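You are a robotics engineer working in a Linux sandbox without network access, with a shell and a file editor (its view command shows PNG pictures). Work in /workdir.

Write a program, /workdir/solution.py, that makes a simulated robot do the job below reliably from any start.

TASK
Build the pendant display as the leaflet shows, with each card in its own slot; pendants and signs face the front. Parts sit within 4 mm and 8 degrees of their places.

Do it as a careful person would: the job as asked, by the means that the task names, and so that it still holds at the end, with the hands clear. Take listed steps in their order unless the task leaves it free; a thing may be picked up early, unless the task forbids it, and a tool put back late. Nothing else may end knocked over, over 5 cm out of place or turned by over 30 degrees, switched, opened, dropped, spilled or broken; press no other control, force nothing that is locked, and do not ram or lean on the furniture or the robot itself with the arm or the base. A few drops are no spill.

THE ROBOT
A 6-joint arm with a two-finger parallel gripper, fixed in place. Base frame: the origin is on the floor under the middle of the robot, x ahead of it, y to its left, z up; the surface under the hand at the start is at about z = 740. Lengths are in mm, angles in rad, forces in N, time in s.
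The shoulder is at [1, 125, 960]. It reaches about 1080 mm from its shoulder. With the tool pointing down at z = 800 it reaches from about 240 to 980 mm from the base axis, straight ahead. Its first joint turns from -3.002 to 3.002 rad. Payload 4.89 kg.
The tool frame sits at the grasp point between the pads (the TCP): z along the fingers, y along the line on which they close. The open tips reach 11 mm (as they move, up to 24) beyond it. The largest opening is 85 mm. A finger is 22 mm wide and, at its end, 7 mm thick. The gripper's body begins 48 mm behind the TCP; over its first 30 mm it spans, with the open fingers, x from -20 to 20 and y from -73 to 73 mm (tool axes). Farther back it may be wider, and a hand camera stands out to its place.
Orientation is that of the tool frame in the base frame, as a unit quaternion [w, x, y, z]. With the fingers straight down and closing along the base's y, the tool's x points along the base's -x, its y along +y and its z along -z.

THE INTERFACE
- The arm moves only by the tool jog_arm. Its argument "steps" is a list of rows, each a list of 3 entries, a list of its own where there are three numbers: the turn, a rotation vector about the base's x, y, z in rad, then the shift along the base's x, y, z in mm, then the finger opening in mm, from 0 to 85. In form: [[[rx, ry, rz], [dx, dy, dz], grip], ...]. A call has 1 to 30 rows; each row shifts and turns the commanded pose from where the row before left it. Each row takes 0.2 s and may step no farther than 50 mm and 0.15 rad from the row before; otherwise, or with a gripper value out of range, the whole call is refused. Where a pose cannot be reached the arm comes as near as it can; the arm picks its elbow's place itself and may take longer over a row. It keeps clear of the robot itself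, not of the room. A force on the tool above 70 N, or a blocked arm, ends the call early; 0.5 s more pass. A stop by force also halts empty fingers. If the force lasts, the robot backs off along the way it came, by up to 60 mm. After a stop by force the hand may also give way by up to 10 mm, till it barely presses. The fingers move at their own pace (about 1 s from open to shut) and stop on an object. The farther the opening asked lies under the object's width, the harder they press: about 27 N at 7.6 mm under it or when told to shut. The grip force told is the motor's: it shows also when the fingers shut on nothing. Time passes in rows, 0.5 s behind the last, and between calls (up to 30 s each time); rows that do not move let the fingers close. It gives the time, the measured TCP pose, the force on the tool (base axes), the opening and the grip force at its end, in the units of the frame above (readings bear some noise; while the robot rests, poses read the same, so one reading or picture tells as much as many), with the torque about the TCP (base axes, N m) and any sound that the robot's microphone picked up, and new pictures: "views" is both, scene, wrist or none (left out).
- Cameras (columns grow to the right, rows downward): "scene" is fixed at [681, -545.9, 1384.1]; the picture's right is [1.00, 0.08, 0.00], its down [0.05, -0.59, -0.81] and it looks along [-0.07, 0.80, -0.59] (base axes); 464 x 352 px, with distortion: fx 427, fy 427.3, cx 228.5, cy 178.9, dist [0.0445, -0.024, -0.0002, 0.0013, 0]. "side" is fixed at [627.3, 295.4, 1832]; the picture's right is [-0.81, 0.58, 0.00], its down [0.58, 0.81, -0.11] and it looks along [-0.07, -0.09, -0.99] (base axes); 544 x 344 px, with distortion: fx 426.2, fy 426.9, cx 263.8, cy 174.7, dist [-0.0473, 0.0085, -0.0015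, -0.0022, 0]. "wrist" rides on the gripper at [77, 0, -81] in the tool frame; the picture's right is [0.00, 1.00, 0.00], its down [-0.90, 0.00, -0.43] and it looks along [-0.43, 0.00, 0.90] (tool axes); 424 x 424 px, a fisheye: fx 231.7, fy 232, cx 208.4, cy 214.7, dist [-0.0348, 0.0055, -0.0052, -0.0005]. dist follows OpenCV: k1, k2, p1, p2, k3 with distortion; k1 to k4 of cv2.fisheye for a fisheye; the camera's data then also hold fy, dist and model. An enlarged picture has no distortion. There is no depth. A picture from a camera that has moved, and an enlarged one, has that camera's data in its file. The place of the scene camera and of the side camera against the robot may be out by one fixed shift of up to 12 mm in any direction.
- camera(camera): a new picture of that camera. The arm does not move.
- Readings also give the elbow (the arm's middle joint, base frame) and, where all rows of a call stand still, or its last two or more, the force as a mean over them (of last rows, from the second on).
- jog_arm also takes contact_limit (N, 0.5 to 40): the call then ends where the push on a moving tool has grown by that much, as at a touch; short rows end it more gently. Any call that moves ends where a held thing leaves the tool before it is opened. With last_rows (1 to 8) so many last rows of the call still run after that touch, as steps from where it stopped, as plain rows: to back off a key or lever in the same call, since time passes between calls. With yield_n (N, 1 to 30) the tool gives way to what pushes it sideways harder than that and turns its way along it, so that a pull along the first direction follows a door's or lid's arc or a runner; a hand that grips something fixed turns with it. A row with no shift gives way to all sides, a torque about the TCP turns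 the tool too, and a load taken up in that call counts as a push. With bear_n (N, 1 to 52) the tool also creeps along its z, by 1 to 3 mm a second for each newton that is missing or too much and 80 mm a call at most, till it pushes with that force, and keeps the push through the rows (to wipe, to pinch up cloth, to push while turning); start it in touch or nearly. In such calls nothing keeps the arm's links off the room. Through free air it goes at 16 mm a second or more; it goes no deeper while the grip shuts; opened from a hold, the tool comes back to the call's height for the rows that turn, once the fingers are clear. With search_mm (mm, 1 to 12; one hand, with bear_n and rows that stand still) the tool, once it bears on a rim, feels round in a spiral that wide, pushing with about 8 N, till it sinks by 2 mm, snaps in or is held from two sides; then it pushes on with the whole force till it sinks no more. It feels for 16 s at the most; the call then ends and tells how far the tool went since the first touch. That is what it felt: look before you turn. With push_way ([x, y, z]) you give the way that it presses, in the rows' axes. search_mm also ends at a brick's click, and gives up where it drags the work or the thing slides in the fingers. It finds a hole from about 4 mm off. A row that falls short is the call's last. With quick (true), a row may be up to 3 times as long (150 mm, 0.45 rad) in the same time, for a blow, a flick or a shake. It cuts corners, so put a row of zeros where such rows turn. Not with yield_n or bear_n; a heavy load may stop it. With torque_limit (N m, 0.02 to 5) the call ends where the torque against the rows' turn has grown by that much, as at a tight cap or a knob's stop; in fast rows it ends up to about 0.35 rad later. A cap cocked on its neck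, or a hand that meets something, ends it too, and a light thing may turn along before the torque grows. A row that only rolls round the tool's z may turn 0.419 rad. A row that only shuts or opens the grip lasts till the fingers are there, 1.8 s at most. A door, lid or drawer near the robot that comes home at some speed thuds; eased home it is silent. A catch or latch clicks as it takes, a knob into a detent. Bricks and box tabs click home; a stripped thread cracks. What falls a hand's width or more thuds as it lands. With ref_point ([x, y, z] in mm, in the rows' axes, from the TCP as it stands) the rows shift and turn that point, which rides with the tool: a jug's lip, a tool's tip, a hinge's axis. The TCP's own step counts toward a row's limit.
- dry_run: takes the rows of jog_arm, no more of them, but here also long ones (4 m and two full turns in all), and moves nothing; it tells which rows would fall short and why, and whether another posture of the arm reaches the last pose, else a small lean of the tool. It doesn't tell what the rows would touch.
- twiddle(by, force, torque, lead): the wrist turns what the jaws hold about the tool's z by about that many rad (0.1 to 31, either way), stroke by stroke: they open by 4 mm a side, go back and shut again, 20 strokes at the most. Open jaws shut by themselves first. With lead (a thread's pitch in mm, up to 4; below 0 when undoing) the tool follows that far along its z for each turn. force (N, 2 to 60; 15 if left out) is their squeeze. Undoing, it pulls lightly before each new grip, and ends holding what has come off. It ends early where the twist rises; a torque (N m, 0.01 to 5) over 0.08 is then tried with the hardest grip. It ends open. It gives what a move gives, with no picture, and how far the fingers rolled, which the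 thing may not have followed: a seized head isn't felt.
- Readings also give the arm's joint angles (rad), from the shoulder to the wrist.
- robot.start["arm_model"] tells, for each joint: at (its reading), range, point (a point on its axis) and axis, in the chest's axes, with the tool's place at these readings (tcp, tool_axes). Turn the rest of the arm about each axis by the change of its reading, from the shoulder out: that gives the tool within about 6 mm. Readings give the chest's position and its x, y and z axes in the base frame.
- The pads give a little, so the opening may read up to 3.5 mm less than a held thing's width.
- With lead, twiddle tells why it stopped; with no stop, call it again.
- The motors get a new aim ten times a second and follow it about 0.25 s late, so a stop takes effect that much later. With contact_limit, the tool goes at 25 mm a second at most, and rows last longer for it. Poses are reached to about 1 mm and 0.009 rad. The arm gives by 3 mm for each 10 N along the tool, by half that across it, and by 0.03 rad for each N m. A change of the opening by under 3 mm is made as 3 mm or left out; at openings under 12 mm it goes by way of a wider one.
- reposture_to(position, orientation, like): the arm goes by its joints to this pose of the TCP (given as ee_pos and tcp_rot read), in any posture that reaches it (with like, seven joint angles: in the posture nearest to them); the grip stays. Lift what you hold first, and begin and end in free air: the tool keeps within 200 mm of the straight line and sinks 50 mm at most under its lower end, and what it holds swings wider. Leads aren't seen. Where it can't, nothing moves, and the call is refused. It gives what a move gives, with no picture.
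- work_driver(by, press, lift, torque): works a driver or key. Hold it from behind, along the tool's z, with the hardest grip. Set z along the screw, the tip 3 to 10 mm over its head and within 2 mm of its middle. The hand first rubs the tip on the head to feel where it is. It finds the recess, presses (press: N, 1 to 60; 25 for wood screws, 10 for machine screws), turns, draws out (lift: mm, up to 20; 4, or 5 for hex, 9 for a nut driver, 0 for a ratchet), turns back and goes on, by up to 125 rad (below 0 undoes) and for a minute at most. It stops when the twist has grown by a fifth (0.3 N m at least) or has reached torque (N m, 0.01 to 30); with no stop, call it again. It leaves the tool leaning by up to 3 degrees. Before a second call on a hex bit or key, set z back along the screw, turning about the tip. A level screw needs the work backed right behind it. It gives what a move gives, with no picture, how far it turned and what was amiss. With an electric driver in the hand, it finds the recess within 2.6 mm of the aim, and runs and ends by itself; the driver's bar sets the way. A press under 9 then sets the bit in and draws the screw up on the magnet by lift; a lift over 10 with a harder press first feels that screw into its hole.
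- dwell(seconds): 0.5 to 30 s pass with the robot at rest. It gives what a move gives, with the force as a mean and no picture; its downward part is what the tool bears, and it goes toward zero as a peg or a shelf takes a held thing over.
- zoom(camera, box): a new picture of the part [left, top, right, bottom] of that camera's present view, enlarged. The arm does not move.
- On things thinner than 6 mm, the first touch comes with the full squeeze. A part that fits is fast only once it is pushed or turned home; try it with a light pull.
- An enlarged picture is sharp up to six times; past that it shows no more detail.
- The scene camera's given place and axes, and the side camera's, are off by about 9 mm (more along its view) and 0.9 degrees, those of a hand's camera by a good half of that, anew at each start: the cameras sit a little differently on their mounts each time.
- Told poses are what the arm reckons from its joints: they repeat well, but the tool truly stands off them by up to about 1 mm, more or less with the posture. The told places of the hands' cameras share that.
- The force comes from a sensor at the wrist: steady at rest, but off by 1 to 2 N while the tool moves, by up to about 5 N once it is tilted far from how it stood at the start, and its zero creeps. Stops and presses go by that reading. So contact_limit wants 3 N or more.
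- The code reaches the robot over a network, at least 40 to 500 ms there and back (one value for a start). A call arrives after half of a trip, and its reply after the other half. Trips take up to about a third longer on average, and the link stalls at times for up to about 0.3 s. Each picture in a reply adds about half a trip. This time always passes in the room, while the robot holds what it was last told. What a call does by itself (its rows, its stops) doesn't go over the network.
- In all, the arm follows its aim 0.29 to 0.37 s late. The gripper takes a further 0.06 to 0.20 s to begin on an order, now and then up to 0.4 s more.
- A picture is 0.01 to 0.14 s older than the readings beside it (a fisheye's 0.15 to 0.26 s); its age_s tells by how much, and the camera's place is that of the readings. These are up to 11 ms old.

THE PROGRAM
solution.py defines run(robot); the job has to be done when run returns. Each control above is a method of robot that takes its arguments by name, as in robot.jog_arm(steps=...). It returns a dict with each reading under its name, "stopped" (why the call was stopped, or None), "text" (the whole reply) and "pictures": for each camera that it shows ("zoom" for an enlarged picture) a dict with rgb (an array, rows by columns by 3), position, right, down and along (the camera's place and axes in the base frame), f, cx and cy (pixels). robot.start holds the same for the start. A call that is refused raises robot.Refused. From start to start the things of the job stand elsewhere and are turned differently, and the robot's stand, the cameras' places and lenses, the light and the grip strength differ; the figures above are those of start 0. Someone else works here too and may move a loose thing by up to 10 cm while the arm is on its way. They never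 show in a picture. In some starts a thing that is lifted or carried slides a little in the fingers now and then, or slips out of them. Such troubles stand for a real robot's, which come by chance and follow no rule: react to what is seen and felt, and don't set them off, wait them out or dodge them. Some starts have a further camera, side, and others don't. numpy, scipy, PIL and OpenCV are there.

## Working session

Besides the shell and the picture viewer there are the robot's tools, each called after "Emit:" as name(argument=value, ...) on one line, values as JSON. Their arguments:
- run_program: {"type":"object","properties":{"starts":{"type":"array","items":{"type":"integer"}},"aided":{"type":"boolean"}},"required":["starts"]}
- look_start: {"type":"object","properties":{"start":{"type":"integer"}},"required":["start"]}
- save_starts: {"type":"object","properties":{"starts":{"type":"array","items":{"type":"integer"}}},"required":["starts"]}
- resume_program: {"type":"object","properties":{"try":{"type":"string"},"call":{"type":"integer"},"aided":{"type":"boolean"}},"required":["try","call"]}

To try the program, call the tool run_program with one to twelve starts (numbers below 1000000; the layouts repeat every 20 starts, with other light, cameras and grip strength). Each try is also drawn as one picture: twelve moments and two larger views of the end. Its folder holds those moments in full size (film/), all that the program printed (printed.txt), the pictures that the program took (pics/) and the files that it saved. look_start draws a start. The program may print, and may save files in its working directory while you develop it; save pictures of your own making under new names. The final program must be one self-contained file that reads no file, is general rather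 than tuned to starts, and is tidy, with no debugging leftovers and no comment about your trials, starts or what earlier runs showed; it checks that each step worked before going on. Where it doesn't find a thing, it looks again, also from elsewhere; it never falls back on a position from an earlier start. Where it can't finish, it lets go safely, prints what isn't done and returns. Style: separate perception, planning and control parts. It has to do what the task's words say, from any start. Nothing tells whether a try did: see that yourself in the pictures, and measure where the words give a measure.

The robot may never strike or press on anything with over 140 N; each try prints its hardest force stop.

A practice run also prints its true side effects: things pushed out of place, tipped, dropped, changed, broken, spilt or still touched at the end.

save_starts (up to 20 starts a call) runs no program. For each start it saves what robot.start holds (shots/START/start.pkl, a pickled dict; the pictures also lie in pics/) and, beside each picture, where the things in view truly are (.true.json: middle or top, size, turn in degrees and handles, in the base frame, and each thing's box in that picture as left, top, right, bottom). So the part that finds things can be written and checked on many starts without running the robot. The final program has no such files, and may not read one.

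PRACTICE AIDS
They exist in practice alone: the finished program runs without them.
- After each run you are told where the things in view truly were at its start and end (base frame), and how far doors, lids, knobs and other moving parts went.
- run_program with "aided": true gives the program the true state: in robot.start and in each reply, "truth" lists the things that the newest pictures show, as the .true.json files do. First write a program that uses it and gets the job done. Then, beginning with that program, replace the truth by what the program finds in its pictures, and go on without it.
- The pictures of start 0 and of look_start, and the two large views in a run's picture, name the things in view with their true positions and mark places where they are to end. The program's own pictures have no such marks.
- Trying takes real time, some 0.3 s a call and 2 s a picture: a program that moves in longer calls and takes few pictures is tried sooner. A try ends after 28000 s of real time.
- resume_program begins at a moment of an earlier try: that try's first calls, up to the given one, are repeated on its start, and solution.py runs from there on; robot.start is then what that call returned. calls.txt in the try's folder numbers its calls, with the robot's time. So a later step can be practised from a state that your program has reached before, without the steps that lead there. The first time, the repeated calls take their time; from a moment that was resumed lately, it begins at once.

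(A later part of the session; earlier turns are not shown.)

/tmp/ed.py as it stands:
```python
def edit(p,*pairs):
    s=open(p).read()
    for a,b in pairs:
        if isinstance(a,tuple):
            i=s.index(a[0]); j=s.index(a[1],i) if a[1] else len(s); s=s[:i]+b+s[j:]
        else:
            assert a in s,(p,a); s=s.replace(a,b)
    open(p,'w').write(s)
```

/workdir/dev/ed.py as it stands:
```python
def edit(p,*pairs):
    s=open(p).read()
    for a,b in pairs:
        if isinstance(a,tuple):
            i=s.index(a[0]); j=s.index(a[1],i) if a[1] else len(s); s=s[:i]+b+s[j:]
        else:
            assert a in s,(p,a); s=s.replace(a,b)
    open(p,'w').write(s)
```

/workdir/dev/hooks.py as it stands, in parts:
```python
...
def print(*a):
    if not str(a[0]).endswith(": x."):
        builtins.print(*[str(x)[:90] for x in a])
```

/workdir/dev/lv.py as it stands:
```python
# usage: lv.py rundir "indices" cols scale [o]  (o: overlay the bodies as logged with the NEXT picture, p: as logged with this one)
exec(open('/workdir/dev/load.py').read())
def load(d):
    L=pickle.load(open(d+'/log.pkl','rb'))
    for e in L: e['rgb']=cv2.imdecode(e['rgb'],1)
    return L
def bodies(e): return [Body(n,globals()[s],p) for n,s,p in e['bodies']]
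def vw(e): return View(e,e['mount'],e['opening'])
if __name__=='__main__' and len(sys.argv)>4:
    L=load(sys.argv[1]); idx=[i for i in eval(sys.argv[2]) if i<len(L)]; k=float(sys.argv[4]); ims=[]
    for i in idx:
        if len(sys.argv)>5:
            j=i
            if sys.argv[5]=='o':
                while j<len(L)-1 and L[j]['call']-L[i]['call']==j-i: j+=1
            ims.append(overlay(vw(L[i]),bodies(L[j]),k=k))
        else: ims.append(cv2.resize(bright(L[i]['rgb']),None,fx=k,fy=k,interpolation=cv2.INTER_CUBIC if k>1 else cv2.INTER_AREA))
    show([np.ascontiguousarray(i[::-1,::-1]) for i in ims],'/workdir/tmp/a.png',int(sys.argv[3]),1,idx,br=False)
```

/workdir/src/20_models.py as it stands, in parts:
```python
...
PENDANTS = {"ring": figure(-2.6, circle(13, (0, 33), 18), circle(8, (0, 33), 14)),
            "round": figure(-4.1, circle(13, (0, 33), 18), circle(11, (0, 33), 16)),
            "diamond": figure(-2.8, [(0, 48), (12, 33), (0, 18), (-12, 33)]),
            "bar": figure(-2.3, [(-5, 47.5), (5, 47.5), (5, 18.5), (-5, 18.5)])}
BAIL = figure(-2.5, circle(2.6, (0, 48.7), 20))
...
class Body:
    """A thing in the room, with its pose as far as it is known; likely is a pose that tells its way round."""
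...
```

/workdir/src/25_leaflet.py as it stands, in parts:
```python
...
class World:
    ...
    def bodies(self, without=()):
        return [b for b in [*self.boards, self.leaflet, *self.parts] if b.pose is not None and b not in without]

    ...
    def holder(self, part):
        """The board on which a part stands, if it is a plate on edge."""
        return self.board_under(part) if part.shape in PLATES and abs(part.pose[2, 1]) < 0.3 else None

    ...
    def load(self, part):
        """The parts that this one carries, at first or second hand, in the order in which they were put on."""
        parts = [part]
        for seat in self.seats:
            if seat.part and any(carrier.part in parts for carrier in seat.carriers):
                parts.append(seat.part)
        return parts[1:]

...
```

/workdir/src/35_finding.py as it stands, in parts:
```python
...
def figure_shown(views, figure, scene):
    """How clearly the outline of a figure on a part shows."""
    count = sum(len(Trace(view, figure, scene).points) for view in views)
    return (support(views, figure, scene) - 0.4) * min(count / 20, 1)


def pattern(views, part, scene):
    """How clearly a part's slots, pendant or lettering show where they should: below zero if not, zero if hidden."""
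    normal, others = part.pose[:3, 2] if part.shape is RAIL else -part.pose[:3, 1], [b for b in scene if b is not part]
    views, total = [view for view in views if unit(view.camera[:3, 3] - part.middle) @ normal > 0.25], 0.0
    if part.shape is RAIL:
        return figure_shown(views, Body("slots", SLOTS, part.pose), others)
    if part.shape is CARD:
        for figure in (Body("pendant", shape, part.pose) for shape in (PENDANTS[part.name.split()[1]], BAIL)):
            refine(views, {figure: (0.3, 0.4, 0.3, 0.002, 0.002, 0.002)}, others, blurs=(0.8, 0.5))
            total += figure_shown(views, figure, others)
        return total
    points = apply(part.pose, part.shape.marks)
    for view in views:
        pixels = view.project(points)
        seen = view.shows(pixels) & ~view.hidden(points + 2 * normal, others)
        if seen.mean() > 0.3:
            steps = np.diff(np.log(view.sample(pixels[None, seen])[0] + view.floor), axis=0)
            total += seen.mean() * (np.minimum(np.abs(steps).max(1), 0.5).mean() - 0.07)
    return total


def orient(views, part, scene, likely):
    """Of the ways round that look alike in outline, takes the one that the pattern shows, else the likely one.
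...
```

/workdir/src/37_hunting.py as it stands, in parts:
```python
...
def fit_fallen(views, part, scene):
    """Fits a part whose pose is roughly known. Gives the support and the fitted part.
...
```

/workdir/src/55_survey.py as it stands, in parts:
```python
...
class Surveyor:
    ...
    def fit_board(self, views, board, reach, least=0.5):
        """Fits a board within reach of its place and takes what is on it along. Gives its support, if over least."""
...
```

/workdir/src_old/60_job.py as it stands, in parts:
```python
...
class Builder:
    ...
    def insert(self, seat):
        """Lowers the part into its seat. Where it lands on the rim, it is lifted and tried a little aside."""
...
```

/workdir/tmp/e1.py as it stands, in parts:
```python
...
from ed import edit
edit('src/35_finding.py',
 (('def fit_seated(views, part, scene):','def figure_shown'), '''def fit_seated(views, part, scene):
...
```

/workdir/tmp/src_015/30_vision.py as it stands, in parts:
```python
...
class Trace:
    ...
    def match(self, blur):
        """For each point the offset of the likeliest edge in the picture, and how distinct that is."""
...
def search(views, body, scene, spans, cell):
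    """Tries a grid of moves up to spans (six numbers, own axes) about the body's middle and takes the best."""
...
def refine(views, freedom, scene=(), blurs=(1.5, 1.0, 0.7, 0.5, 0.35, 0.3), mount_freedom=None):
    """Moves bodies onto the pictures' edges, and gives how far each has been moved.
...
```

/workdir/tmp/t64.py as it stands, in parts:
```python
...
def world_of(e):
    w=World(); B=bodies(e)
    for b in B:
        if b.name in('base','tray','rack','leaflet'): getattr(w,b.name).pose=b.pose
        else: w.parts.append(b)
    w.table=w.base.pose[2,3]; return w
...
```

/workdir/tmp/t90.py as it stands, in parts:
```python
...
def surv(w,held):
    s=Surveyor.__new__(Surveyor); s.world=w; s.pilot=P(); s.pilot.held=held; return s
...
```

```bash
cd /workdir; grep -E "^\[(103|364|396|422|47|77|127)\|" runs/023_start12/notes.txt | grep -E "orient|examine" | cut -c1-150; python3 dev/lv.py runs/023_start12 "[23,24,106,107,114,115]" 3 1.0 o
```

```text
[47|10] examine black ring card [(0.78)] [-0.159  0.374  1.781  0.031  0.004 -0.004]
[47|10] orient -0.447 0.01 [-0. -0. -1.]
[47|10] orient -0.107 -0.03 [ 0.  0. -1.]
[47|10] orient -0.702 -0.01 [ 0. -0.  1.]
[47|10] orient 0.618 0.03 [-0.  0.  1.]
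[77|17] examine black diamond card [(0.77)] [ 0.466 -0.438  1.027 -0.109 -0.002 -0.003]
[77|17] orient -0.233 0.01 [-0.   0.1 -1. ]
[77|17] orient -0.551 -0.03 [ 0.  -0.1 -1. ]
[77|17] orient -0.729 -0.01 [0.  0.1 1. ]
[77|17] orient 0.756 0.03 [-0.  -0.1  1. ]
[103|24] examine black round card [(0.73)] [ 0.466  1.355  2.535  0.116 -0.004  0.001]
[103|24] orient -0.542 0.01 [ 0.  -0.1 -1. ]
[103|24] orient 0.559 -0.03 [-0.   0.1 -1. ]
[103|24] orient -0.723 -0.01 [-0.  -0.1  1. ]
[103|24] orient 0.371 0.03 [0.  0.1 1. ]
[127|30] examine black bar card [(0.77)] [ 0.383  0.584  2.277 -0.015  0.001  0.002]
[127|30] orient -0.405 0.01 [-0.  0. -1.]
[127|30] orient 0.258 -0.03 [ 0. -0. -1.]
[127|30] orient -0.673 -0.01 [0. 0. 1.]
[127|30] orient 0.816 0.03 [-0. -0.  1.]
[364|107] examine black round card [(0.86)] [ 0.408  1.738  6.039  0.008 -0.006 -0.   ]
[364|107] orient -0.751 0.01 [-0. -1.  0.]
[364|107] orient 0.0 -0.03 [0. 1. 0.]
[364|107] orient -0.755 -0.01 [ 0. -1. -0.]
[364|107] orient 0.0 0.03 [-0.  1. -0.]
[396|115] examine black round card [(0.87)] [-0.591  0.788  0.623  0.04   0.005 -0.   ]
[396|115] orient -0.286 0.01 [-0.  -0.1 -1. ]
[396|115] orient 0.426 -0.03 [ 0.   0.1 -1. ]
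[396|115] orient -0.672 -0.01 [ 0.  -0.1  1. ]
[396|115] orient -0.302 0.03 [-0.   0.1  1. ]
[422|122] examine black round card [(0.82)] [-0.574  0.653 -0.907 -0.008  0.011 -0.003]
[422|122] orient -0.747 0.01 [-0. -1. -0.]
[422|122] orient 0.0 -0.03 [ 0.  1. -0.]
[422|122] orient -0.757 -0.01 [ 0. -1.  0.]
[422|122] orient 0.0 0.03 [-0.  1.  0.]
```

View /workdir/tmp/a.png

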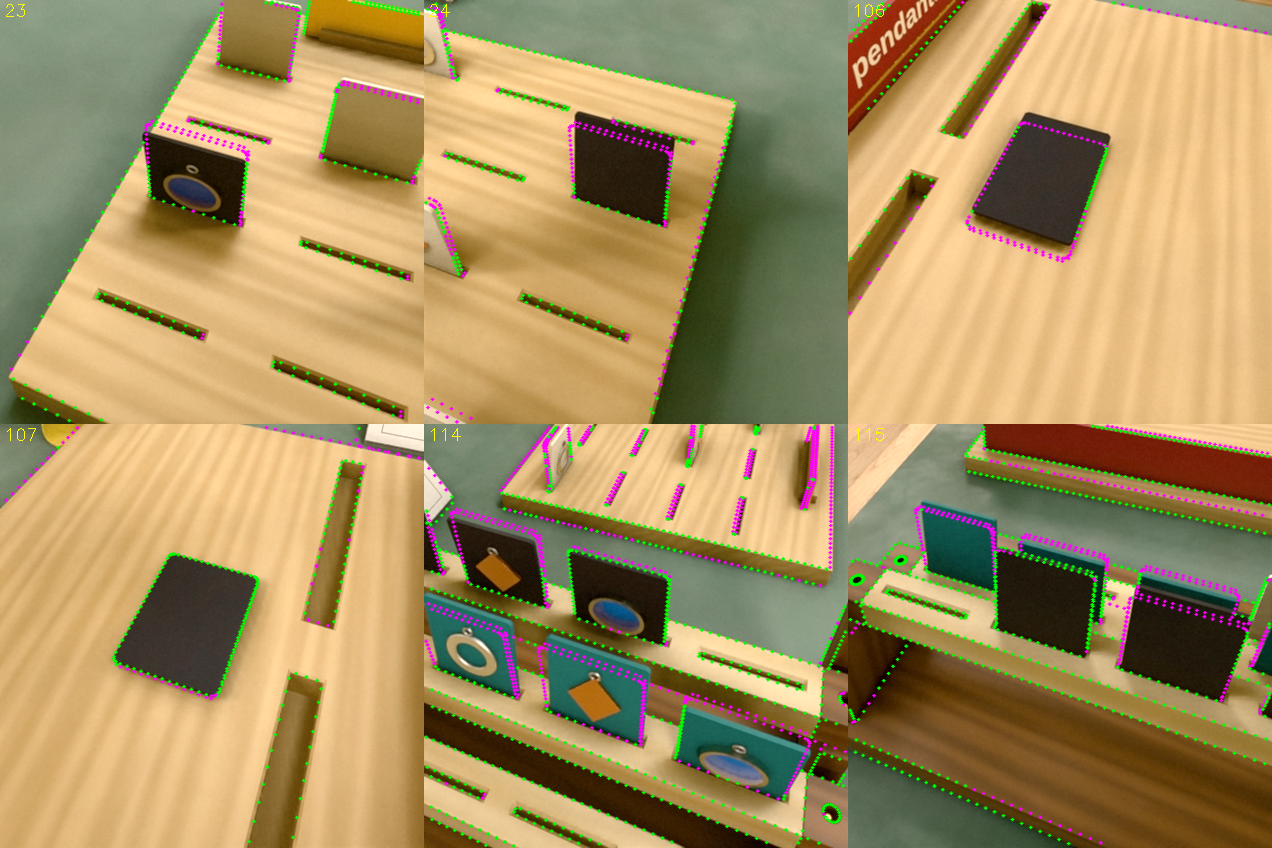

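```bash
cd /workdir; cat > tmp/e2.py <<'EOF'
import sys; sys.path.insert(0,'dev')
from ed import edit
edit('src/35_finding.py',
 ('''        for figure in (Body("pendant", shape, part.pose) for shape in (PENDANTS[part.name.split()[1]], BAIL)):
            refine(views, {figure: (0.3, 0.4, 0.3, 0.002, 0.002, 0.002)}, others, blurs=(0.8, 0.5))
            total += figure_shown(views, figure, others)
        return total
''','''        figures = [Body("pendant", shape, part.pose) for shape in (PENDANTS[part.name.split()[1]], BAIL)]
        for figure in figures:
            refine(views, {figure: (0.3, 0.4, 0.3, 0.002, 0.002, 0.002)}, others, blurs=(0.8, 0.5))
        pendant, bail = (figure_shown(views, figure, others) for figure in figures)
        return pendant + bail + max(bail, 0)    # most pendants look alike upside down, so a bail counts double
'''))
EOF
python3 tmp/e2.py
cat > tmp/t92.py <<'EOF'
exec(open('/workdir/tmp/t90.py').read().split("if __name__=='__main__':\n  for d in sys.argv[1:]:\n    L=pickle")[0])
import re
def note(*a): N.append(a)
# replay card examinations: old scores against new
for d in sys.argv[1:]:
    L=pickle.load(open(d+'/log.pkl','rb')); lines=open(d+'/notes.txt').read().split('\n'); n=0
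    for j,l in enumerate(lines):
        m=re.match(r'\[\d+\|(\d+)\] examine (.*? card) ',l)
        if not m or ' orient ' not in lines[j+1]: continue
        i=int(m[1]); old=[float(re.search(r'orient (\S+) (\S+)',x)[1])+float(re.search(r'orient (\S+) (\S+)',x)[2]) for x in lines[j+1:j+5]]
        es=[dict(L[k]) for k in (i-1,i)]
        for e in es: e['rgb']=cv2.imdecode(e['rgb'],1)
        w=world_of(es[1]); ps=[p for p in w.parts if p.name==m[2]]
        if not ps: continue
        p=ps[0]; s=surv(w,None); v=[vw(e) for e in es]; N=[]
        if w.holder(p): s.fit_board(v,w.holder(p),3)
        sc=w.bodies([p]); f,g=fit_fallen(v,p,sc); N=[]; orient(v,g,sc,p.pose)
        new=[x[1]+x[2] for x in N if x[0]=='orient']; n+=1
        if np.argmax(old)!=np.argmax(new) and max(new)>0.05: print(d,i,m[2],np.array(old),np.array(new))
    print(d,n,flush=True)
EOF
timeout 560 python3 tmp/t92.py runs/023_start12 runs/021_start1 runs/021_start10 runs/021_start5 runs/020_start15 runs/020_start3 runs/020_start7; dev/build.sh dev/hooks.py
```

```text
runs/023_start12 24 black round card [-0.532  0.529 -0.733  0.401] [-0.532  0.565 -0.733  0.707]
runs/023_start12 10
runs/021_start1 20
runs/021_start10 19
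runs/021_start5 19
runs/020_start15 5
runs/020_start3 9
runs/020_start7 6
2541 solution.py
```

Emit:
run_program(starts=[45,50,55,61,43,48,53,56,52,57])

```text
start 45: the program ran to its end; ended at 1499 s after 513 calls; force stops 0; side effects: none; picture: runs/024_start45/film.png
truly, at the start (base frame, mm): display base middle [589.0, 126.0, 749.0], turned 83.0 degrees; stepped side middle [358.0, 256.0, 810.0], turned -45.0 degrees; stepped side middle [465.0, 363.0, 810.0], turned -45.0 degrees; slotted rail middle [301.0, 420.0, 767.0], turned 45.0 degrees; slotted rail middle [338.0, 383.0, 767.0], turned 45.0 degrees; slotted rail middle [375.0, 347.0, 767.0], turned 45.0 degrees; header sign middle [447.0, 274.0, 773.0], turned -135.0 degrees; brass nameplate middle [717.0, -146.0, 773.0], turned -45.0 degrees; round pendant card middle [823.0, -40.0, 775.0], turned -45.0 degrees; bar pendant card middle [801.0, -164.0, 775.0], turned -45.0 degrees; ring pendant card middle [809.0, 48.0, 775.0], turned -45.0 degrees; diamond pendant card middle [787.0, -76.0, 775.0], turned -45.0 degrees; bar pendant card middle [699.0, -62.0, 775.0], turned -45.0 degrees; ring pendant card middle [911.0, -53.0, 775.0], turned -45.0 degrees; diamond pendant card middle [838.0, -127.0, 775.0], turned -45.0 degrees; round pendant card middle [735.0, -26.0, 775.0], turned -45.0 degrees
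truly, at the end (base frame, mm): display base middle [588.0, 126.0, 749.0], turned 83.0 degrees; stepped side middle [589.0, 257.0, 814.0], turned 83.0 degrees; stepped side middle [557.0, -1.0, 814.0], turned 83.0 degrees; slotted rail middle [584.0, 126.0, 803.0], turned 83.0 degrees; slotted rail middle [619.0, 122.0, 781.0], turned 83.0 degrees; slotted rail middle [548.0, 132.0, 825.0], turned 83.0 degrees; header sign middle [520.0, 135.0, 879.0], turned 83.0 degrees; brass nameplate middle [655.0, 117.0, 764.0], turned 83.0 degrees; round pendant card middle [611.0, 33.0, 807.0], turned 83.0 degrees; bar pendant card middle [618.0, 92.0, 807.0], turned 83.0 degrees; ring pendant card middle [622.0, 151.0, 807.0], turned 83.0 degrees; diamond pendant card middle [632.0, 212.0, 807.0], turned 83.0 degrees; bar pendant card middle [575.0, 37.0, 829.0], turned 83.0 degrees; ring pendant card middle [579.0, 97.0, 829.0], turned 83.0 degrees; diamond pendant card middle [590.0, 156.0, 829.0], turned 83.0 degrees; round pendant card middle [598.0, 214.0, 829.0], turned 83.0 degrees
The display is built.

start 50: the program ran to its end; ended at 1967 s after 725 calls; force stops 0; side effects: none; picture: runs/024_start50/film.png
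truly, at the start (base frame, mm): display base middle [596.0, 350.0, 749.0], turned -172.0 degrees; stepped side middle [358.0, 468.0, 810.0], turned -45.0 degrees; stepped side middle [465.0, 576.0, 810.0], turned -45.0 degrees; slotted rail middle [301.0, 632.0, 767.0], turned 45.0 degrees; slotted rail middle [338.0, 595.0, 767.0], turned 45.0 degrees; slotted rail middle [435.0, 433.0, 752.0], turned -135.0 degrees; header sign middle [447.0, 486.0, 773.0], turned -135.0 degrees; brass nameplate middle [717.0, 66.0, 773.0], turned -45.0 degrees; round pendant card middle [823.0, 172.0, 775.0], turned -45.0 degrees; bar pendant card middle [801.0, 48.0, 775.0], turned -45.0 degrees; ring pendant card middle [809.0, 261.0, 775.0], turned -45.0 degrees; diamond pendant card middle [787.0, 136.0, 775.0], turned -45.0 degrees; bar pendant card middle [699.0, 150.0, 775.0], turned -45.0 degrees; ring pendant card middle [911.0, 159.0, 775.0], turned -45.0 degrees; diamond pendant card middle [838.0, 85.0, 775.0], turned -45.0 degrees; round pendant card middle [735.0, 187.0, 775.0], turned -45.0 degrees
truly, at the end (base frame, mm): display base middle [597.0, 349.0, 749.0], turned -172.0 degrees; stepped side middle [728.0, 353.0, 814.0], turned -172.0 degrees; stepped side middle [470.0, 317.0, 814.0], turned -172.0 degrees; slotted rail middle [597.0, 345.0, 803.0], turned 8.0 degrees; slotted rail middle [592.0, 381.0, 781.0], turned 8.0 degrees; slotted rail middle [603.0, 310.0, 825.0], turned -172.0 degrees; header sign middle [607.0, 282.0, 879.0], turned -172.0 degrees; brass nameplate middle [587.0, 418.0, 764.0], turned -172.0 degrees; round pendant card middle [680.0, 397.0, 807.0], turned -172.0 degrees; bar pendant card middle [620.0, 388.0, 807.0],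 turned -172.0 degrees; ring pendant card middle [562.0, 380.0, 807.0], turned -172.0 degrees; diamond pendant card middle [502.0, 372.0, 807.0], turned -172.0 degrees; bar pendant card middle [687.0, 357.0, 829.0], turned -172.0 degrees; ring pendant card middle [627.0, 351.0, 829.0], turned -172.0 degrees; diamond pendant card middle [568.0, 343.0, 829.0], turned -172.0 degrees; round pendant card middle [508.0, 337.0, 829.0], turned -172.0 degrees
black diamond card: the part slipped out of the fingers.
black bar card: the part slipped out of the fingers.
black bar card: the black bar card is not between the fingers.
black bar card: the black ring card is not where it was.
black bar card: the black ring card is not where it was.
black bar card: the black ring card is not where it was.
black bar card: the black ring card is not where it was.
black bar card: the black ring card is not where it was.
black bar card: the black ring card is not where it was.
black bar card: the black ring card is not where it was.
black bar card: the black ring card is not where it was.
Not in place: black bar card.

start 55: the program ran to its end; ended at 1437 s after 566 calls; force stops 0; side effects: none; picture: runs/024_start55/film.png
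truly, at the start (base frame, mm): display base middle [631.0, 169.0, 749.0], turned -42.0 degrees; stepped side middle [396.0, 291.0, 810.0], turned -45.0 degrees; stepped side middle [503.0, 399.0, 810.0], turned -45.0 degrees; slotted rail middle [338.0, 455.0, 767.0], turned 45.0 degrees; slotted rail middle [375.0, 418.0, 767.0], turned 45.0 degrees; slotted rail middle [482.0, 237.0, 752.0], turned 48.0 degrees; header sign middle [485.0, 310.0, 773.0], turned -135.0 degrees; brass nameplate middle [752.0, -110.0, 773.0], turned -45.0 degrees; round pendant card middle [858.0, -4.0, 775.0], turned -45.0 degrees; bar pendant card middle [836.0, -128.0, 775.0], turned -45.0 degrees; ring pendant card middle [845.0, 84.0, 775.0], turned -45.0 degrees; diamond pendant card middle [822.0, -41.0, 775.0], turned -45.0 degrees; bar pendant card middle [734.0, -26.0, 775.0], turned -45.0 degrees; ring pendant card middle [946.0, -18.0, 775.0], turned -45.0 degrees; diamond pendant card middle [873.0, -92.0, 775.0], turned -45.0 degrees; round pendant card middle [771.0, 10.0, 775.0], turned -45.0 degrees
truly, at the end (base frame, mm): display base middle [631.0, 170.0, 749.0], turned -42.0 degrees; stepped side middle [544.0, 267.0, 814.0], turned -42.0 degrees; stepped side middle [738.0, 95.0, 814.0], turned -42.0 degrees; slotted rail middle [658.0, 201.0, 825.0], turned -42.0 degrees; slotted rail middle [610.0, 147.0, 781.0], turned -42.0 degrees; slotted rail middle [634.0, 174.0, 803.0], turned -42.0 degrees; header sign middle [677.0, 221.0, 879.0], turned -42.0 degrees; brass nameplate middle [586.0, 120.0, 764.0], turned -42.0 degrees; round pendant card middle [540.0, 204.0, 807.0], turned -42.0 degrees; bar pendant card middle [586.0, 165.0, 807.0], turned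 -42.0 degrees; ring pendant card middle [633.0, 128.0, 807.0], turned -42.0 degrees; diamond pendant card middle [677.0, 86.0, 807.0], turned -42.0 degrees; bar pendant card middle [565.0, 232.0, 829.0], turned -42.0 degrees; ring pendant card middle [610.0, 192.0, 829.0], turned -42.0 degrees; diamond pendant card middle [655.0, 153.0, 829.0], turned -42.0 degrees; round pendant card middle [699.0, 111.0, 829.0], turned -42.0 degrees
middle rail: the part slipped out of the fingers.
top rail: the rail is not between the fingers.
black bar card: the part slipped out of the fingers.
The display is built.

start 61: the program ran to its end; ended at 1078 s after 455 calls; force stops 0; side effects: none; picture: runs/024_start61/film.png
truly, at the start (base frame, mm): display base middle [552.0, 183.0, 749.0], turned -48.0 degrees; stepped side middle [299.0, 271.0, 810.0], turned -45.0 degrees; stepped side middle [407.0, 378.0, 810.0], turned -45.0 degrees; slotted rail middle [243.0, 436.0, 767.0], turned 45.0 degrees; slotted rail middle [280.0, 399.0, 767.0], turned 45.0 degrees; slotted rail middle [316.0, 362.0, 767.0], turned 45.0 degrees; header sign middle [388.0, 289.0, 773.0], turned -135.0 degrees; brass nameplate middle [677.0, -111.0, 773.0], turned -43.0 degrees; round pendant card middle [780.0, -2.0, 775.0], turned -43.0 degrees; bar pendant card middle [761.0, -126.0, 775.0], turned -43.0 degrees; ring pendant card middle [763.0, 86.0, 775.0], turned -43.0 degrees; diamond pendant card middle [745.0, -39.0, 775.0], turned -43.0 degrees; bar pendant card middle [656.0, -28.0, 775.0], turned -43.0 degrees; ring pendant card middle [868.0, -12.0, 775.0], turned -43.0 degrees; diamond pendant card middle [797.0, -88.0, 775.0], turned -43.0 degrees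; round pendant card middle [692.0, 10.0, 775.0], turned -43.0 degrees
truly, at the end (base frame, mm): display base middle [552.0, 183.0, 749.0], turned -48.0 degrees; stepped side middle [650.0, 96.0, 814.0], turned -48.0 degrees; stepped side middle [477.0, 290.0, 814.0], turned -48.0 degrees; slotted rail middle [556.0, 187.0, 803.0], turned 132.0 degrees; slotted rail middle [583.0, 211.0, 825.0], turned 132.0 degrees; slotted rail middle [529.0, 163.0, 781.0], turned 132.0 degrees; header sign middle [604.0, 229.0, 879.0], turned -48.0 degrees; brass nameplate middle [501.0, 138.0, 764.0], turned -48.0 degrees; round pendant card middle [467.0, 228.0, 807.0], turned -48.0 degrees; bar pendant card middle [507.0, 183.0, 807.0], turned -48.0 degrees; ring pendant card middle [547.0, 139.0, 807.0], turned -48.0 degrees; diamond pendant card middle [587.0, 94.0, 807.0], turned -48.0 degrees; bar pendant card middle [494.0, 252.0, 829.0], turned -48.0 degrees; ring pendant card middle [534.0, 208.0, 829.0], turned -48.0 degrees; diamond pendant card middle [574.0, 163.0, 829.0], turned -48.0 degrees; round pendant card middle [614.0, 117.0, 829.0], turned -48.0 degrees
The display is built.

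start 43: the program ran to its end; ended at 1115 s after 460 calls; force stops 0; side effects: none; picture: runs/024_start43/film.png
truly, at the start (base frame, mm): display base middle [572.0, 125.0, 749.0], turned -50.0 degrees; stepped side middle [322.0, 221.0, 810.0], turned -45.0 degrees; stepped side middle [430.0, 328.0, 810.0], turned -45.0 degrees; slotted rail middle [266.0, 385.0, 767.0], turned 45.0 degrees; slotted rail middle [303.0, 348.0, 767.0], turned 45.0 degrees; slotted rail middle [339.0, 311.0, 767.0], turned 45.0 degrees; header sign middle [412.0, 239.0, 773.0], turned -135.0 degrees; brass nameplate middle [684.0, -174.0, 773.0], turned -48.0 degrees; round pendant card middle [794.0, -73.0, 775.0], turned -48.0 degrees; bar pendant card middle [767.0, -196.0, 775.0], turned -48.0 degrees; ring pendant card middle [785.0, 16.0, 775.0], turned -48.0 degrees; diamond pendant card middle [757.0, -108.0, 775.0], turned -48.0 degrees; bar pendant card middle [670.0, -89.0, 775.0], turned -48.0 degrees; ring pendant card middle [882.0, -91.0, 775.0], turned -48.0 degrees; diamond pendant card middle [805.0, -161.0, 775.0], turned -48.0 degrees; round pendant card middle [708.0, -55.0, 775.0], turned -48.0 degrees
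truly, at the end (base frame, mm): display base middle [572.0, 125.0, 749.0], turned -50.0 degrees; stepped side middle [500.0, 234.0, 814.0], turned -50.0 degrees; stepped side middle [667.0, 35.0, 814.0], turned -50.0 degrees; slotted rail middle [576.0, 128.0, 803.0], turned 130.0 degrees; slotted rail middle [548.0, 106.0, 781.0], turned 130.0 degrees; slotted rail middle [603.0, 152.0, 825.0], turned 130.0 degrees; header sign middle [625.0, 170.0, 879.0], turned -50.0 degrees; brass nameplate middle [520.0, 81.0, 764.0], turned -50.0 degrees; round pendant card middle [487.0, 173.0, 807.0], turned -50.0 degrees; bar pendant card middle [529.0, 130.0, 807.0], turned -50.0 degrees; ring pendant card middle [565.0, 82.0, 807.0], turned -50.0 degrees; diamond pendant card middle [605.0, 37.0, 807.0], turned -50.0 degrees; bar pendant card middle [516.0, 196.0, 829.0], turned -50.0 degrees; ring pendant card middle [554.0, 150.0, 829.0], turned -50.0 degrees; diamond pendant card middle [594.0, 104.0, 829.0], turned -50.0 degrees; round pendant card middle [631.0, 57.0, 829.0], turned -50.0 degrees
The display is built.

start 48: the program ran to its end; ended at 1232 s after 501 calls; force stops 0; side effects: none; picture: runs/024_start48/film.png
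truly, at the start (base frame, mm): display base middle [530.0, 224.0, 749.0], turned -43.0 degrees; stepped side middle [252.0, 291.0, 810.0], turned -45.0 degrees; stepped side middle [359.0, 399.0, 810.0], turned -45.0 degrees; slotted rail middle [195.0, 455.0, 767.0], turned 45.0 degrees; slotted rail middle [232.0, 419.0, 767.0], turned 45.0 degrees; slotted rail middle [228.0, 328.0, 767.0], turned -135.0 degrees; header sign middle [341.0, 310.0, 773.0], turned -135.0 degrees; brass nameplate middle [609.0, -107.0, 773.0], turned -45.0 degrees; round pendant card middle [715.0, -2.0, 775.0], turned -45.0 degrees; bar pendant card middle [692.0, -125.0, 775.0], turned -45.0 degrees; ring pendant card middle [702.0, 87.0, 775.0], turned -45.0 degrees; diamond pendant card middle [679.0, -38.0, 775.0], turned -45.0 degrees; bar pendant card middle [591.0, -23.0, 775.0], turned -45.0 degrees; ring pendant card middle [803.0, -16.0, 775.0], turned -45.0 degrees; diamond pendant card middle [729.0, -89.0, 775.0], turned -45.0 degrees; round pendant card middle [627.0, 13.0, 775.0], turned -45.0 degrees
truly, at the end (base frame, mm): display base middle [530.0, 224.0, 749.0], turned -43.0 degrees; stepped side middle [635.0, 145.0, 814.0], turned -43.0 degrees; stepped side middle [447.0, 324.0, 814.0], turned -43.0 degrees; slotted rail middle [509.0, 201.0, 781.0], turned -43.0 degrees; slotted rail middle [559.0, 253.0, 825.0], turned -43.0 degrees; slotted rail middle [534.0, 228.0, 803.0], turned 137.0 degrees; header sign middle [577.0, 274.0, 879.0], turned -43.0 degrees; brass nameplate middle [483.0, 175.0, 764.0], turned -43.0 degrees; round pendant card middle [442.0, 260.0, 807.0], turned -43.0 degrees; bar pendant card middle [486.0, 221.0, 807.0], turned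 -43.0 degrees; ring pendant card middle [530.0, 179.0, 807.0], turned -43.0 degrees; diamond pendant card middle [573.0, 137.0, 807.0], turned -43.0 degrees; bar pendant card middle [468.0, 290.0, 829.0], turned -43.0 degrees; ring pendant card middle [510.0, 246.0, 829.0], turned -43.0 degrees; diamond pendant card middle [554.0, 204.0, 829.0], turned -43.0 degrees; round pendant card middle [598.0, 164.0, 829.0], turned -43.0 degrees
left side: the part slipped out of the fingers.
white round card: the part slipped out of the fingers.
The display is built.

start 53: the program ran to its end; ended at 1267 s after 489 calls; force stops 0; side effects: none; picture: runs/024_start53/film.png
truly, at the start (base frame, mm): display base middle [622.0, 99.0, 749.0], turned -45.0 degrees; stepped side middle [358.0, 185.0, 810.0], turned -45.0 degrees; stepped side middle [465.0, 293.0, 810.0], turned -45.0 degrees; slotted rail middle [301.0, 349.0, 767.0], turned 45.0 degrees; slotted rail middle [338.0, 313.0, 767.0], turned 45.0 degrees; slotted rail middle [501.0, 160.0, 767.0], turned -121.0 degrees; header sign middle [447.0, 204.0, 773.0], turned -135.0 degrees; brass nameplate middle [723.0, -218.0, 773.0], turned -40.0 degrees; round pendant card middle [819.0, -104.0, 775.0], turned -40.0 degrees; bar pendant card middle [808.0, -230.0, 775.0], turned -40.0 degrees; ring pendant card middle [799.0, -17.0, 775.0], turned -40.0 degrees; diamond pendant card middle [786.0, -143.0, 775.0], turned -40.0 degrees; bar pendant card middle [698.0, -136.0, 775.0], turned -40.0 degrees; ring pendant card middle [908.0, -111.0, 775.0], turned -40.0 degrees; diamond pendant card middle [841.0, -190.0, 775.0], turned -40.0 degrees; round pendant card middle [731.0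, -97.0, 775.0], turned -40.0 degrees
truly, at the end (base frame, mm): display base middle [622.0, 99.0, 749.0], turned -45.0 degrees; stepped side middle [725.0, 18.0, 814.0], turned -45.0 degrees; stepped side middle [541.0, 202.0, 814.0], turned -45.0 degrees; slotted rail middle [627.0, 103.0, 803.0], turned -45.0 degrees; slotted rail middle [601.0, 77.0, 781.0], turned -45.0 degrees; slotted rail middle [652.0, 128.0, 825.0], turned 135.0 degrees; header sign middle [672.0, 148.0, 879.0], turned -45.0 degrees; brass nameplate middle [574.0, 52.0, 764.0], turned -45.0 degrees; round pendant card middle [535.0, 138.0, 807.0], turned -45.0 degrees; bar pendant card middle [579.0, 97.0, 807.0], turned -45.0 degrees; ring pendant card middle [622.0, 56.0, 807.0], turned -45.0 degrees; diamond pendant card middle [662.0, 11.0, 807.0], turned -45.0 degrees; bar pendant card middle [562.0, 165.0, 829.0], turned -45.0 degrees; ring pendant card middle [604.0, 122.0, 829.0], turned -45.0 degrees; diamond pendant card middle [646.0, 80.0, 829.0], turned -45.0 degrees; round pendant card middle [688.0, 36.0, 829.0], turned -45.0 degrees
left side: the part slipped out of the fingers.
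top rail: the part slipped out of the fingers.
The display is built.

start 56: the program ran to its end; ended at 1045 s after 430 calls; force stops 0; side effects: none; picture: runs/024_start56/film.png
truly, at the start (base frame, mm): display base middle [639.0, 193.0, 749.0], turned -52.0 degrees; stepped side middle [373.0, 275.0, 810.0], turned -46.0 degrees; stepped side middle [482.0, 381.0, 810.0], turned -46.0 degrees; slotted rail middle [262.0, 390.0, 767.0], turned 42.0 degrees; slotted rail middle [355.0, 403.0, 767.0], turned 44.0 degrees; slotted rail middle [391.0, 366.0, 767.0], turned 44.0 degrees; header sign middle [462.0, 293.0, 773.0], turned -136.0 degrees; brass nameplate middle [752.0, -98.0, 773.0], turned -48.0 degrees; round pendant card middle [864.0, 1.0, 775.0], turned -48.0 degrees; bar pendant card middle [835.0, -121.0, 775.0], turned -48.0 degrees; ring pendant card middle [856.0, 90.0, 775.0], turned -48.0 degrees; diamond pendant card middle [826.0, -33.0, 775.0], turned -48.0 degrees; bar pendant card middle [739.0, -14.0, 775.0], turned -48.0 degrees; ring pendant card middle [951.0, -18.0, 775.0], turned -48.0 degrees; diamond pendant card middle [874.0, -87.0, 775.0], turned -48.0 degrees; round pendant card middle [777.0, 20.0, 775.0], turned -48.0 degrees
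truly, at the end (base frame, mm): display base middle [639.0, 193.0, 749.0], turned -52.0 degrees; stepped side middle [731.0, 99.0, 814.0], turned -52.0 degrees; stepped side middle [572.0, 305.0, 814.0], turned -52.0 degrees; slotted rail middle [672.0, 218.0, 825.0], turned 127.0 degrees; slotted rail middle [643.0, 197.0, 803.0], turned 127.0 degrees; slotted rail middle [615.0, 175.0, 781.0], turned 127.0 degrees; header sign middle [694.0, 236.0, 879.0], turned -52.0 degrees; brass nameplate middle [586.0, 151.0, 764.0], turned -52.0 degrees; round pendant card middle [557.0, 244.0, 807.0], turned -53.0 degrees; bar pendant card middle [597.0, 199.0, 807.0], turned -53.0 degrees; ring pendant card middle [630.0, 150.0, 807.0], turned -53.0 degrees; diamond pendant card middle [668.0, 103.0, 807.0], turned -53.0 degrees; bar pendant card middle [586.0, 267.0, 829.0], turned -53.0 degrees; ring pendant card middle [623.0, 219.0, 829.0], turned -53.0 degrees; diamond pendant card middle [659.0, 171.0, 829.0], turned -53.0 degrees; round pendant card middle [695.0, 124.0, 829.0], turned -53.0 degrees
The display is built.

start 52: the program ran to its end; ended at 1664 s after 589 calls; force stops 0; side effects: none; picture: runs/024_start52/film.png
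truly, at the start (base frame, mm): display base middle [561.0, 327.0, 749.0], turned -137.0 degrees; stepped side middle [322.0, 433.0, 810.0], turned -45.0 degrees; stepped side middle [430.0, 540.0, 810.0], turned -45.0 degrees; slotted rail middle [266.0, 597.0, 767.0], turned 45.0 degrees; slotted rail middle [303.0, 560.0, 767.0], turned 45.0 degrees; slotted rail middle [339.0, 523.0, 767.0], turned 45.0 degrees; header sign middle [412.0, 451.0, 773.0], turned -135.0 degrees; brass nameplate middle [683.0, 32.0, 773.0], turned -45.0 degrees; round pendant card middle [789.0, 137.0, 775.0], turned -45.0 degrees; bar pendant card middle [766.0, 13.0, 775.0], turned -45.0 degrees; ring pendant card middle [776.0, 225.0, 775.0], turned -45.0 degrees; diamond pendant card middle [753.0, 101.0, 775.0], turned -45.0 degrees; bar pendant card middle [665.0, 116.0, 775.0], turned -45.0 degrees; ring pendant card middle [877.0, 123.0, 775.0], turned -45.0 degrees; diamond pendant card middle [803.0, 50.0, 775.0], turned -45.0 degrees; round pendant card middle [702.0, 152.0, 775.0], turned -45.0 degrees
truly, at the end (base frame, mm): display base middle [568.0, 322.0, 749.0], turned -136.0 degrees; stepped side middle [486.0, 220.0, 814.0], turned -135.0 degrees; stepped side middle [672.0, 402.0, 814.0], turned -135.0 degrees; slotted rail middle [597.0, 293.0, 825.0], turned 45.0 degrees; slotted rail middle [572.0, 318.0, 803.0], turned 45.0 degrees; slotted rail middle [546.0, 343.0, 781.0], turned 44.0 degrees; header sign middle [616.0, 273.0, 879.0], turned -136.0 degrees; brass nameplate middle [500.0, 393.0, 750.0], turned -136.0 degrees; round pendant card middle [608.0, 409.0, 807.0], turned -136.0 degrees; bar pendant card middle [568.0, 363.0, 807.0], turned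 -136.0 degrees; ring pendant card middle [523.0, 323.0, 807.0], turned -135.0 degrees; diamond pendant card middle [483.0, 279.0, 807.0], turned -136.0 degrees; bar pendant card middle [637.0, 380.0, 829.0], turned -135.0 degrees; ring pendant card middle [591.0, 341.0, 829.0], turned -135.0 degrees; diamond pendant card middle [548.0, 299.0, 829.0], turned -135.0 degrees; round pendant card middle [505.0, 258.0, 829.0], turned -135.0 degrees
nameplate: the part slipped out of the fingers.
nameplate: the nameplate is not between the fingers.
nameplate: the nameplate is not between the fingers.
nameplate: the nameplate is not where it was.
The nameplate has to wait: there is no room to grip the nameplate.
The nameplate has to wait: there is no room to grip the nameplate.
The nameplate has to wait: there is no room to grip the nameplate.
Not in place: nameplate.

start 57: the program ran to its end; ended at 1015 s after 436 calls; force stops 0; side effects: none; picture: runs/024_start57/film.png
truly, at the start (base frame, mm): display base middle [540.0, 178.0, 749.0], turned -45.0 degrees; stepped side middle [287.0, 256.0, 810.0], turned -45.0 degrees; stepped side middle [395.0, 363.0, 810.0], turned -45.0 degrees; slotted rail middle [230.0, 420.0, 767.0], turned 45.0 degrees; slotted rail middle [267.0, 383.0, 767.0], turned 45.0 degrees; slotted rail middle [304.0, 347.0, 767.0], turned 45.0 degrees; header sign middle [376.0, 274.0, 773.0], turned -135.0 degrees; brass nameplate middle [638.0, -133.0, 773.0], turned -50.0 degrees; round pendant card middle [752.0, -36.0, 775.0], turned -50.0 degrees; bar pendant card middle [720.0, -158.0, 775.0], turned -50.0 degrees; ring pendant card middle [747.0, 53.0, 775.0], turned -50.0 degrees; diamond pendant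 card middle [713.0, -69.0, 775.0], turned -50.0 degrees; bar pendant card middle [627.0, -47.0, 775.0], turned -50.0 degrees; ring pendant card middle [839.0, -57.0, 775.0], turned -50.0 degrees; diamond pendant card middle [760.0, -124.0, 775.0], turned -50.0 degrees; round pendant card middle [666.0, -14.0, 775.0], turned -50.0 degrees
truly, at the end (base frame, mm): display base middle [540.0, 178.0, 749.0], turned -45.0 degrees; stepped side middle [459.0, 281.0, 814.0], turned -45.0 degrees; stepped side middle [643.0, 97.0, 814.0], turned -45.0 degrees; slotted rail middle [518.0, 157.0, 781.0], turned -45.0 degrees; slotted rail middle [568.0, 207.0, 825.0], turned -45.0 degrees; slotted rail middle [543.0, 181.0, 803.0], turned -45.0 degrees; header sign middle [589.0, 227.0, 879.0], turned -45.0 degrees; brass nameplate middle [490.0, 130.0, 764.0], turned -45.0 degrees; round pendant card middle [452.0, 218.0, 807.0], turned -45.0 degrees; bar pendant card middle [495.0, 176.0, 807.0], turned -45.0 degrees; ring pendant card middle [537.0, 134.0, 807.0], turned -45.0 degrees; diamond pendant card middle [579.0, 91.0, 807.0], turned -45.0 degrees; bar pendant card middle [481.0, 246.0, 829.0], turned -45.0 degrees; ring pendant card middle [520.0, 200.0, 829.0], turned -45.0 degrees; diamond pendant card middle [563.0, 158.0, 829.0], turned -45.0 degrees; round pendant card middle [606.0, 116.0, 829.0], turned -45.0 degrees
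The display is built.
```

```bash
cd /workdir; grep -n -E "MOVE|DRAG|drag|TROUBLE|FAILED|hunt|examine|SEATED black bar|grip|touch|pick black ring" runs/024_start50/notes.txt | awk -F'[][|]' '$2>235' | cut -c1-170 | sed -n 1,75p
```

```text
181:[248|93] MOVE black round card black round card 0.2 Seat [30. 41. 80.  0.  0.  0.] [ 0.    -0.    74.124 -3.142  0.     0.   ] 2.0 0.0
186:[256|95] grip 1.9 [0.7 0.9 0.1]
198:[267|98] MOVE black bar card black bar card 0.2 Seat [90. 41. 80.  0.  0.  0.] [-0.     0.    74.124  0.     3.142  0.   ] 2.0 0.0
203:[274|100] grip 1.9 [0.3 1.5 0.1]
205:[276|100] TROUBLE the part slipped out of the fingers
208:[291|108] hunt [((2.54), [594.0, 227.0, 740.0]), ((2.53), [594.0, 227.0, 740.0]), ((2.52), [594.0, 227.0, 740.0])]
209:[297|110] examine black bar card [(0.78)] [ 0.059 -1.067  0.316 -0.009  0.002 -0.024]
214:[297|110] MOVE black bar card black bar card 18.1 Seat [90. 41. 80.  0.  0.  0.] [  0.    -23.051  49.473  -1.76    1.76    0.729] 44 0.0
218:[305|112] touch 762.890898363142 762.9157263104391 [-1.5  4.2  0. ]
219:[307|112] grip 0.0 [-4.   1.8  8.2]
220:[307|112] TROUBLE the black bar card is not between the fingers
222:[320|116] examine black bar card [(0.8)] [ 2.825  0.734 -0.17  -0.002  0.025 -0.005]
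230:[322|117] DRAG black bar card -6.525220948039223 [591.183 229.543 767.295   1.061   2.957  -0.   ] [  2.891 -29.86    0.   ]
232:[327|117] drag [0.2 3.  1.8] [-0.474 -1.715 -0.675 -0.003 -0.006  0.003]
233:[328|117] dragged [-0.3  1.3 -0.5] [-21.261 -22.553   0.325  -0.002  -0.004   0.003]
234:[334|119] examine black bar card [(0.17)] [-8.362 -5.917  4.809 -0.143  0.176  0.035]
237:[347|127] hunt [((2.77), [592.0, 229.0, 740.0]), ((2.76), [592.0, 229.0, 740.0]), ((2.74), [592.0, 229.0, 740.0])]
238:[353|129] examine black bar card [(0.81)] [-0.367  0.39   0.113  0.003  0.    -0.023]
243:[353|129] MOVE black bar card black ring card 2.2 Place [ 0.    94.     4.     0.     0.     3.142] [ 0.    -0.    74.124 -3.142  0.     0.   ] 2.0 0.0
245:[355|130] TROUBLE the black ring card is not where it was
248:[367|134] examine black ring card [(0.77)] [-0.26   0.66   0.921 -0.09   0.002  0.026]
253:[367|134] MOVE black bar card black ring card 4.4 Place [-72.     42.      4.      0.      0.      3.142] [-4.189  0.    75.667  3.13  -0.     0.274] 2.0 0.0
255:[369|135] TROUBLE the black ring card is not where it was
258:[381|139] examine black ring card [(0.76)] [-0.547 -0.832  1.739 -0.057  0.004  0.006]
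263:[381|139] MOVE black bar card black ring card 4.4 Place [72.    42.     4.     0.     0.     3.142] [ 4.189 -0.    75.667 -3.13   0.     0.274] 2.0 0.0
265:[383|140] TROUBLE the black ring card is not where it was
268:[395|144] examine black ring card [(0.78)] [-0.408 -1.461  1.705 -0.072  0.004 -0.004]
273:[395|144] MOVE black bar card black ring card 5.3 Place [  0.    -62.      4.      0.      0.      3.142] [ 0.    -0.    74.124 -3.142  0.     0.   ] 2.0 0.0
275:[397|145] pick black ring card [ 0.464 -2.433  1.377 -0.015  0.    -0.01 ]
277:[399|146] TROUBLE the black ring card is not where it was
280:[411|150] examine black ring card [(0.85)] [-0.193  2.348  0.74  -0.053  0.004  0.005]
285:[411|150] MOVE black bar card black ring card 7.5 Place [ 0. 94.  4.  0.  0.  0.] [ 4.189 -0.    75.667 -3.13   0.     0.274] 2.0 0.0
287:[413|151] TROUBLE the black ring card is not where it was
290:[425|155] examine black ring card [(0.77)] [-0.393 -1.825  1.65  -0.079  0.002  0.004]
295:[425|155] MOVE black bar card black ring card 7.5 Place [-72.  42.   4.   0.   0.   0.] [-4.189  0.    75.667  3.13  -0.     0.274] 2.0 0.0
297:[427|156] TROUBLE the black ring card is not where it was
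300:[439|160] examine black ring card [(0.78)] [-0.389 -1.449  1.735 -0.068  0.003 -0.002]
305:[439|160] MOVE black bar card black ring card 7.7 Place [72. 42.  4.  0.  0.  0.] [ 8.251 -0.    76.431 -3.094  0.     0.546] 2.0 0.0
307:[441|161] pick black ring card [ 0.73   2.265  1.882 -0.004  0.    -0.01 ]
309:[443|162] TROUBLE the black ring card is not where it was
312:[455|166] examine black ring card [(0.73)] [-0.412 -2.27   1.64  -0.085  0.003 -0.   ]
317:[455|166] MOVE black bar card black ring card 7.8 Place [  0. -62.   4.   0.   0.   0.] [-8.251  0.    76.431  3.094 -0.     0.546] 2.0 0.0
319:[458|167] TROUBLE the black ring card is not where it was
322:[470|171] examine black ring card [(0.69)] [-1.16   3.444  1.943 -0.036  0.022 -0.017]
327:[470|171] MOVE teal bar card teal bar card 0.2 Seat [-90.   5.  58.   0.   0.   0.] [-0.     0.    74.124  0.     3.142  0.   ] 2.0 0.0
332:[478|173] grip 1.9 [ 0.4  0.9 -1.4]
347:[493|177] MOVE teal ring card teal ring card 0.2 Seat [-30.   5.  58.   0.   0.   0.] [-0.     0.    74.124  0.     3.142  0.   ] 2.0 0.0
352:[500|179] grip 1.9 [ 0.2  0.5 -1.5]
367:[515|183] MOVE teal diamond card teal diamond card 0.2 Seat [30.  5. 58.  0.  0.  0.] [-0.     0.    74.124  0.     3.142  0.   ] 2.0 0.0
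372:[522|185] grip 1.9 [-0.6  1.  -1.2]
391:[541|189] MOVE teal round card teal round card 0.2 Seat [90.  5. 58.  0.  0.  0.] [-0.     0.    74.124  0.     3.142  0.   ] 2.0 0.0
396:[548|191] grip 1.9 [-0.1  0.6 -1.3]
414:[565|196] MOVE white round card white round card 0.2 Seat [-90. -31.  36.   0.   0.   0.] [-0.     0.    74.124  0.     3.142  0.   ] 2.0 0.0
419:[572|198] grip 1.9 [ 0.   0.9 -1.7]
431:[585|201] MOVE white bar card white bar card 0.2 Seat [-30. -31.  36.   0.   0.   0.] [-0.     0.    74.124  0.     3.142  0.   ] 2.0 0.0
436:[592|203] grip 1.9 [ 0.4  0.8 -1.7]
451:[607|207] MOVE white ring card white ring card 0.2 Seat [ 30. -31.  36.   0.   0.   0.] [-0.     0.    74.124  0.     3.142  0.   ] 2.0 0.0
456:[614|209] grip 1.9 [ 0.3  0.6 -1.9]
468:[627|212] MOVE white diamond card white diamond card 0.2 Seat [ 90. -31.  36.   0.   0.   0.] [-0.     0.    74.124  0.     3.142  0.   ] 2.0 0.0
473:[634|214] grip 1.9 [ 0.   0.9 -1.7]
488:[649|218] MOVE header header 0.1 Seat [  0.  69. 110.   0.   0.   0.] [ 0.    -0.    66.193 -3.142  0.     0.   ] 4.0 0.0
493:[658|222] grip 4.1 [-0.2  1.3 -1.4]
505:[671|227] MOVE nameplate nameplate 1.2 Seat [  0. -68.   8.   0.   0.   0.] [-0.     0.    48.161  0.     3.142  0.   ] 3.0 0.16
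510:[678|229] grip 3.2 [ 1.1  1.2 -1.3]
```

```bash
cd /workdir; sed -n 214,246p runs/024_start50/notes.txt | cut -c1-150; python3 dev/lv.py runs/024_start50 "[101,102,109,110,111,112,115,116,117,128,129,130]" 4 0.95
```

```text
[297|110] MOVE black bar card black bar card 18.1 Seat [90. 41. 80.  0.  0.  0.] [  0.    -23.051  49.473  -1.76    1.76    0.729] 44 0.0
[301|111] pick black bar card [ 0.572  0.581 -0.581  0.     0.     0.   ]
[303|112] pick black bar card [-0.013  0.33   0.063  0.     0.002  0.001]
[305|112] STOP stopped in row 9: the force on the tool changed by as much [-1.5  4.2  0. ]
[305|112] touch 762.890898363142 762.9157263104391 [-1.5  4.2  0. ]
[307|112] grip 0.0 [-4.   1.8  8.2]
[307|112] TROUBLE the black bar card is not between the fingers
[314|114] base 0.79 [-0.271 -0.476  0.348 -0.     0.     0.001]
[320|116] examine black bar card [(0.8)] [ 2.825  0.734 -0.17  -0.002  0.025 -0.005]
[320|116] orient -0.0 0.01 [0. 1. 0.]
[320|116] orient 0.168 -0.03 [-0. -1.  0.]
[320|116] orient -0.0 -0.01 [-0.  1. -0.]
[320|116] orient 1.173 0.03 [ 0. -1. -0.]
[322|117] base 0.84 [-1.083 -0.257  0.461  0.     0.    -0.001]
[322|117] rival [(0.87), (0.88)]
[322|117] SEATED top rail 0.87 [-0.333  0.017 -0.011  0.003  0.004  0.003]
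[322|117] DRAG black bar card -6.525220948039223 [591.183 229.543 767.295   1.061   2.957  -0.   ] [  2.891 -29.86    0.   ]
[326|117] STOP stopped in row 13: the force on the tool changed by as muc [ 0.3  1.6 -0.2]
[327|117] drag [0.2 3.  1.8] [-0.474 -1.715 -0.675 -0.003 -0.006  0.003]
[328|117] dragged [-0.3  1.3 -0.5] [-21.261 -22.553   0.325  -0.002  -0.004   0.003]
[334|119] examine black bar card [(0.17)] [-8.362 -5.917  4.809 -0.143  0.176  0.035]
[347|127] base 0.76 [ 1.292  0.312 -0.559 -0.     0.     0.002]
[347|127] rack 0.86 [ 0.038 -0.238  0.153  0.     0.    -0.002]
[347|127] hunt [((2.77), [592.0, 229.0, 740.0]), ((2.76), [592.0, 229.0, 740.0]), ((2.74), [592.0, 229.0, 740.0])]
[353|129] examine black bar card [(0.81)] [-0.367  0.39   0.113  0.003  0.    -0.023]
[353|129] orient 0.246 -0.03 [-0. -1.  0.]
[353|129] orient -0.0 0.01 [0. 1. 0.]
[353|129] orient 1.097 0.03 [ 0. -1. -0.]
[353|129] orient -0.0 -0.01 [-0.  1. -0.]
[353|129] MOVE black bar card black ring card 2.2 Place [ 0.    94.     4.     0.     0.     3.142] [ 0.    -0.    74.124 -3.142  0.     0.   ] 2.0 0.
[355|130] base 0.79 [ 0.16  -0.346  1.092  0.     0.    -0.001]
[355|130] TROUBLE the black ring card is not where it was
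[361|132] base 0.79 [-0.436  0.268 -1.463 -0.     0.     0.   ]
```

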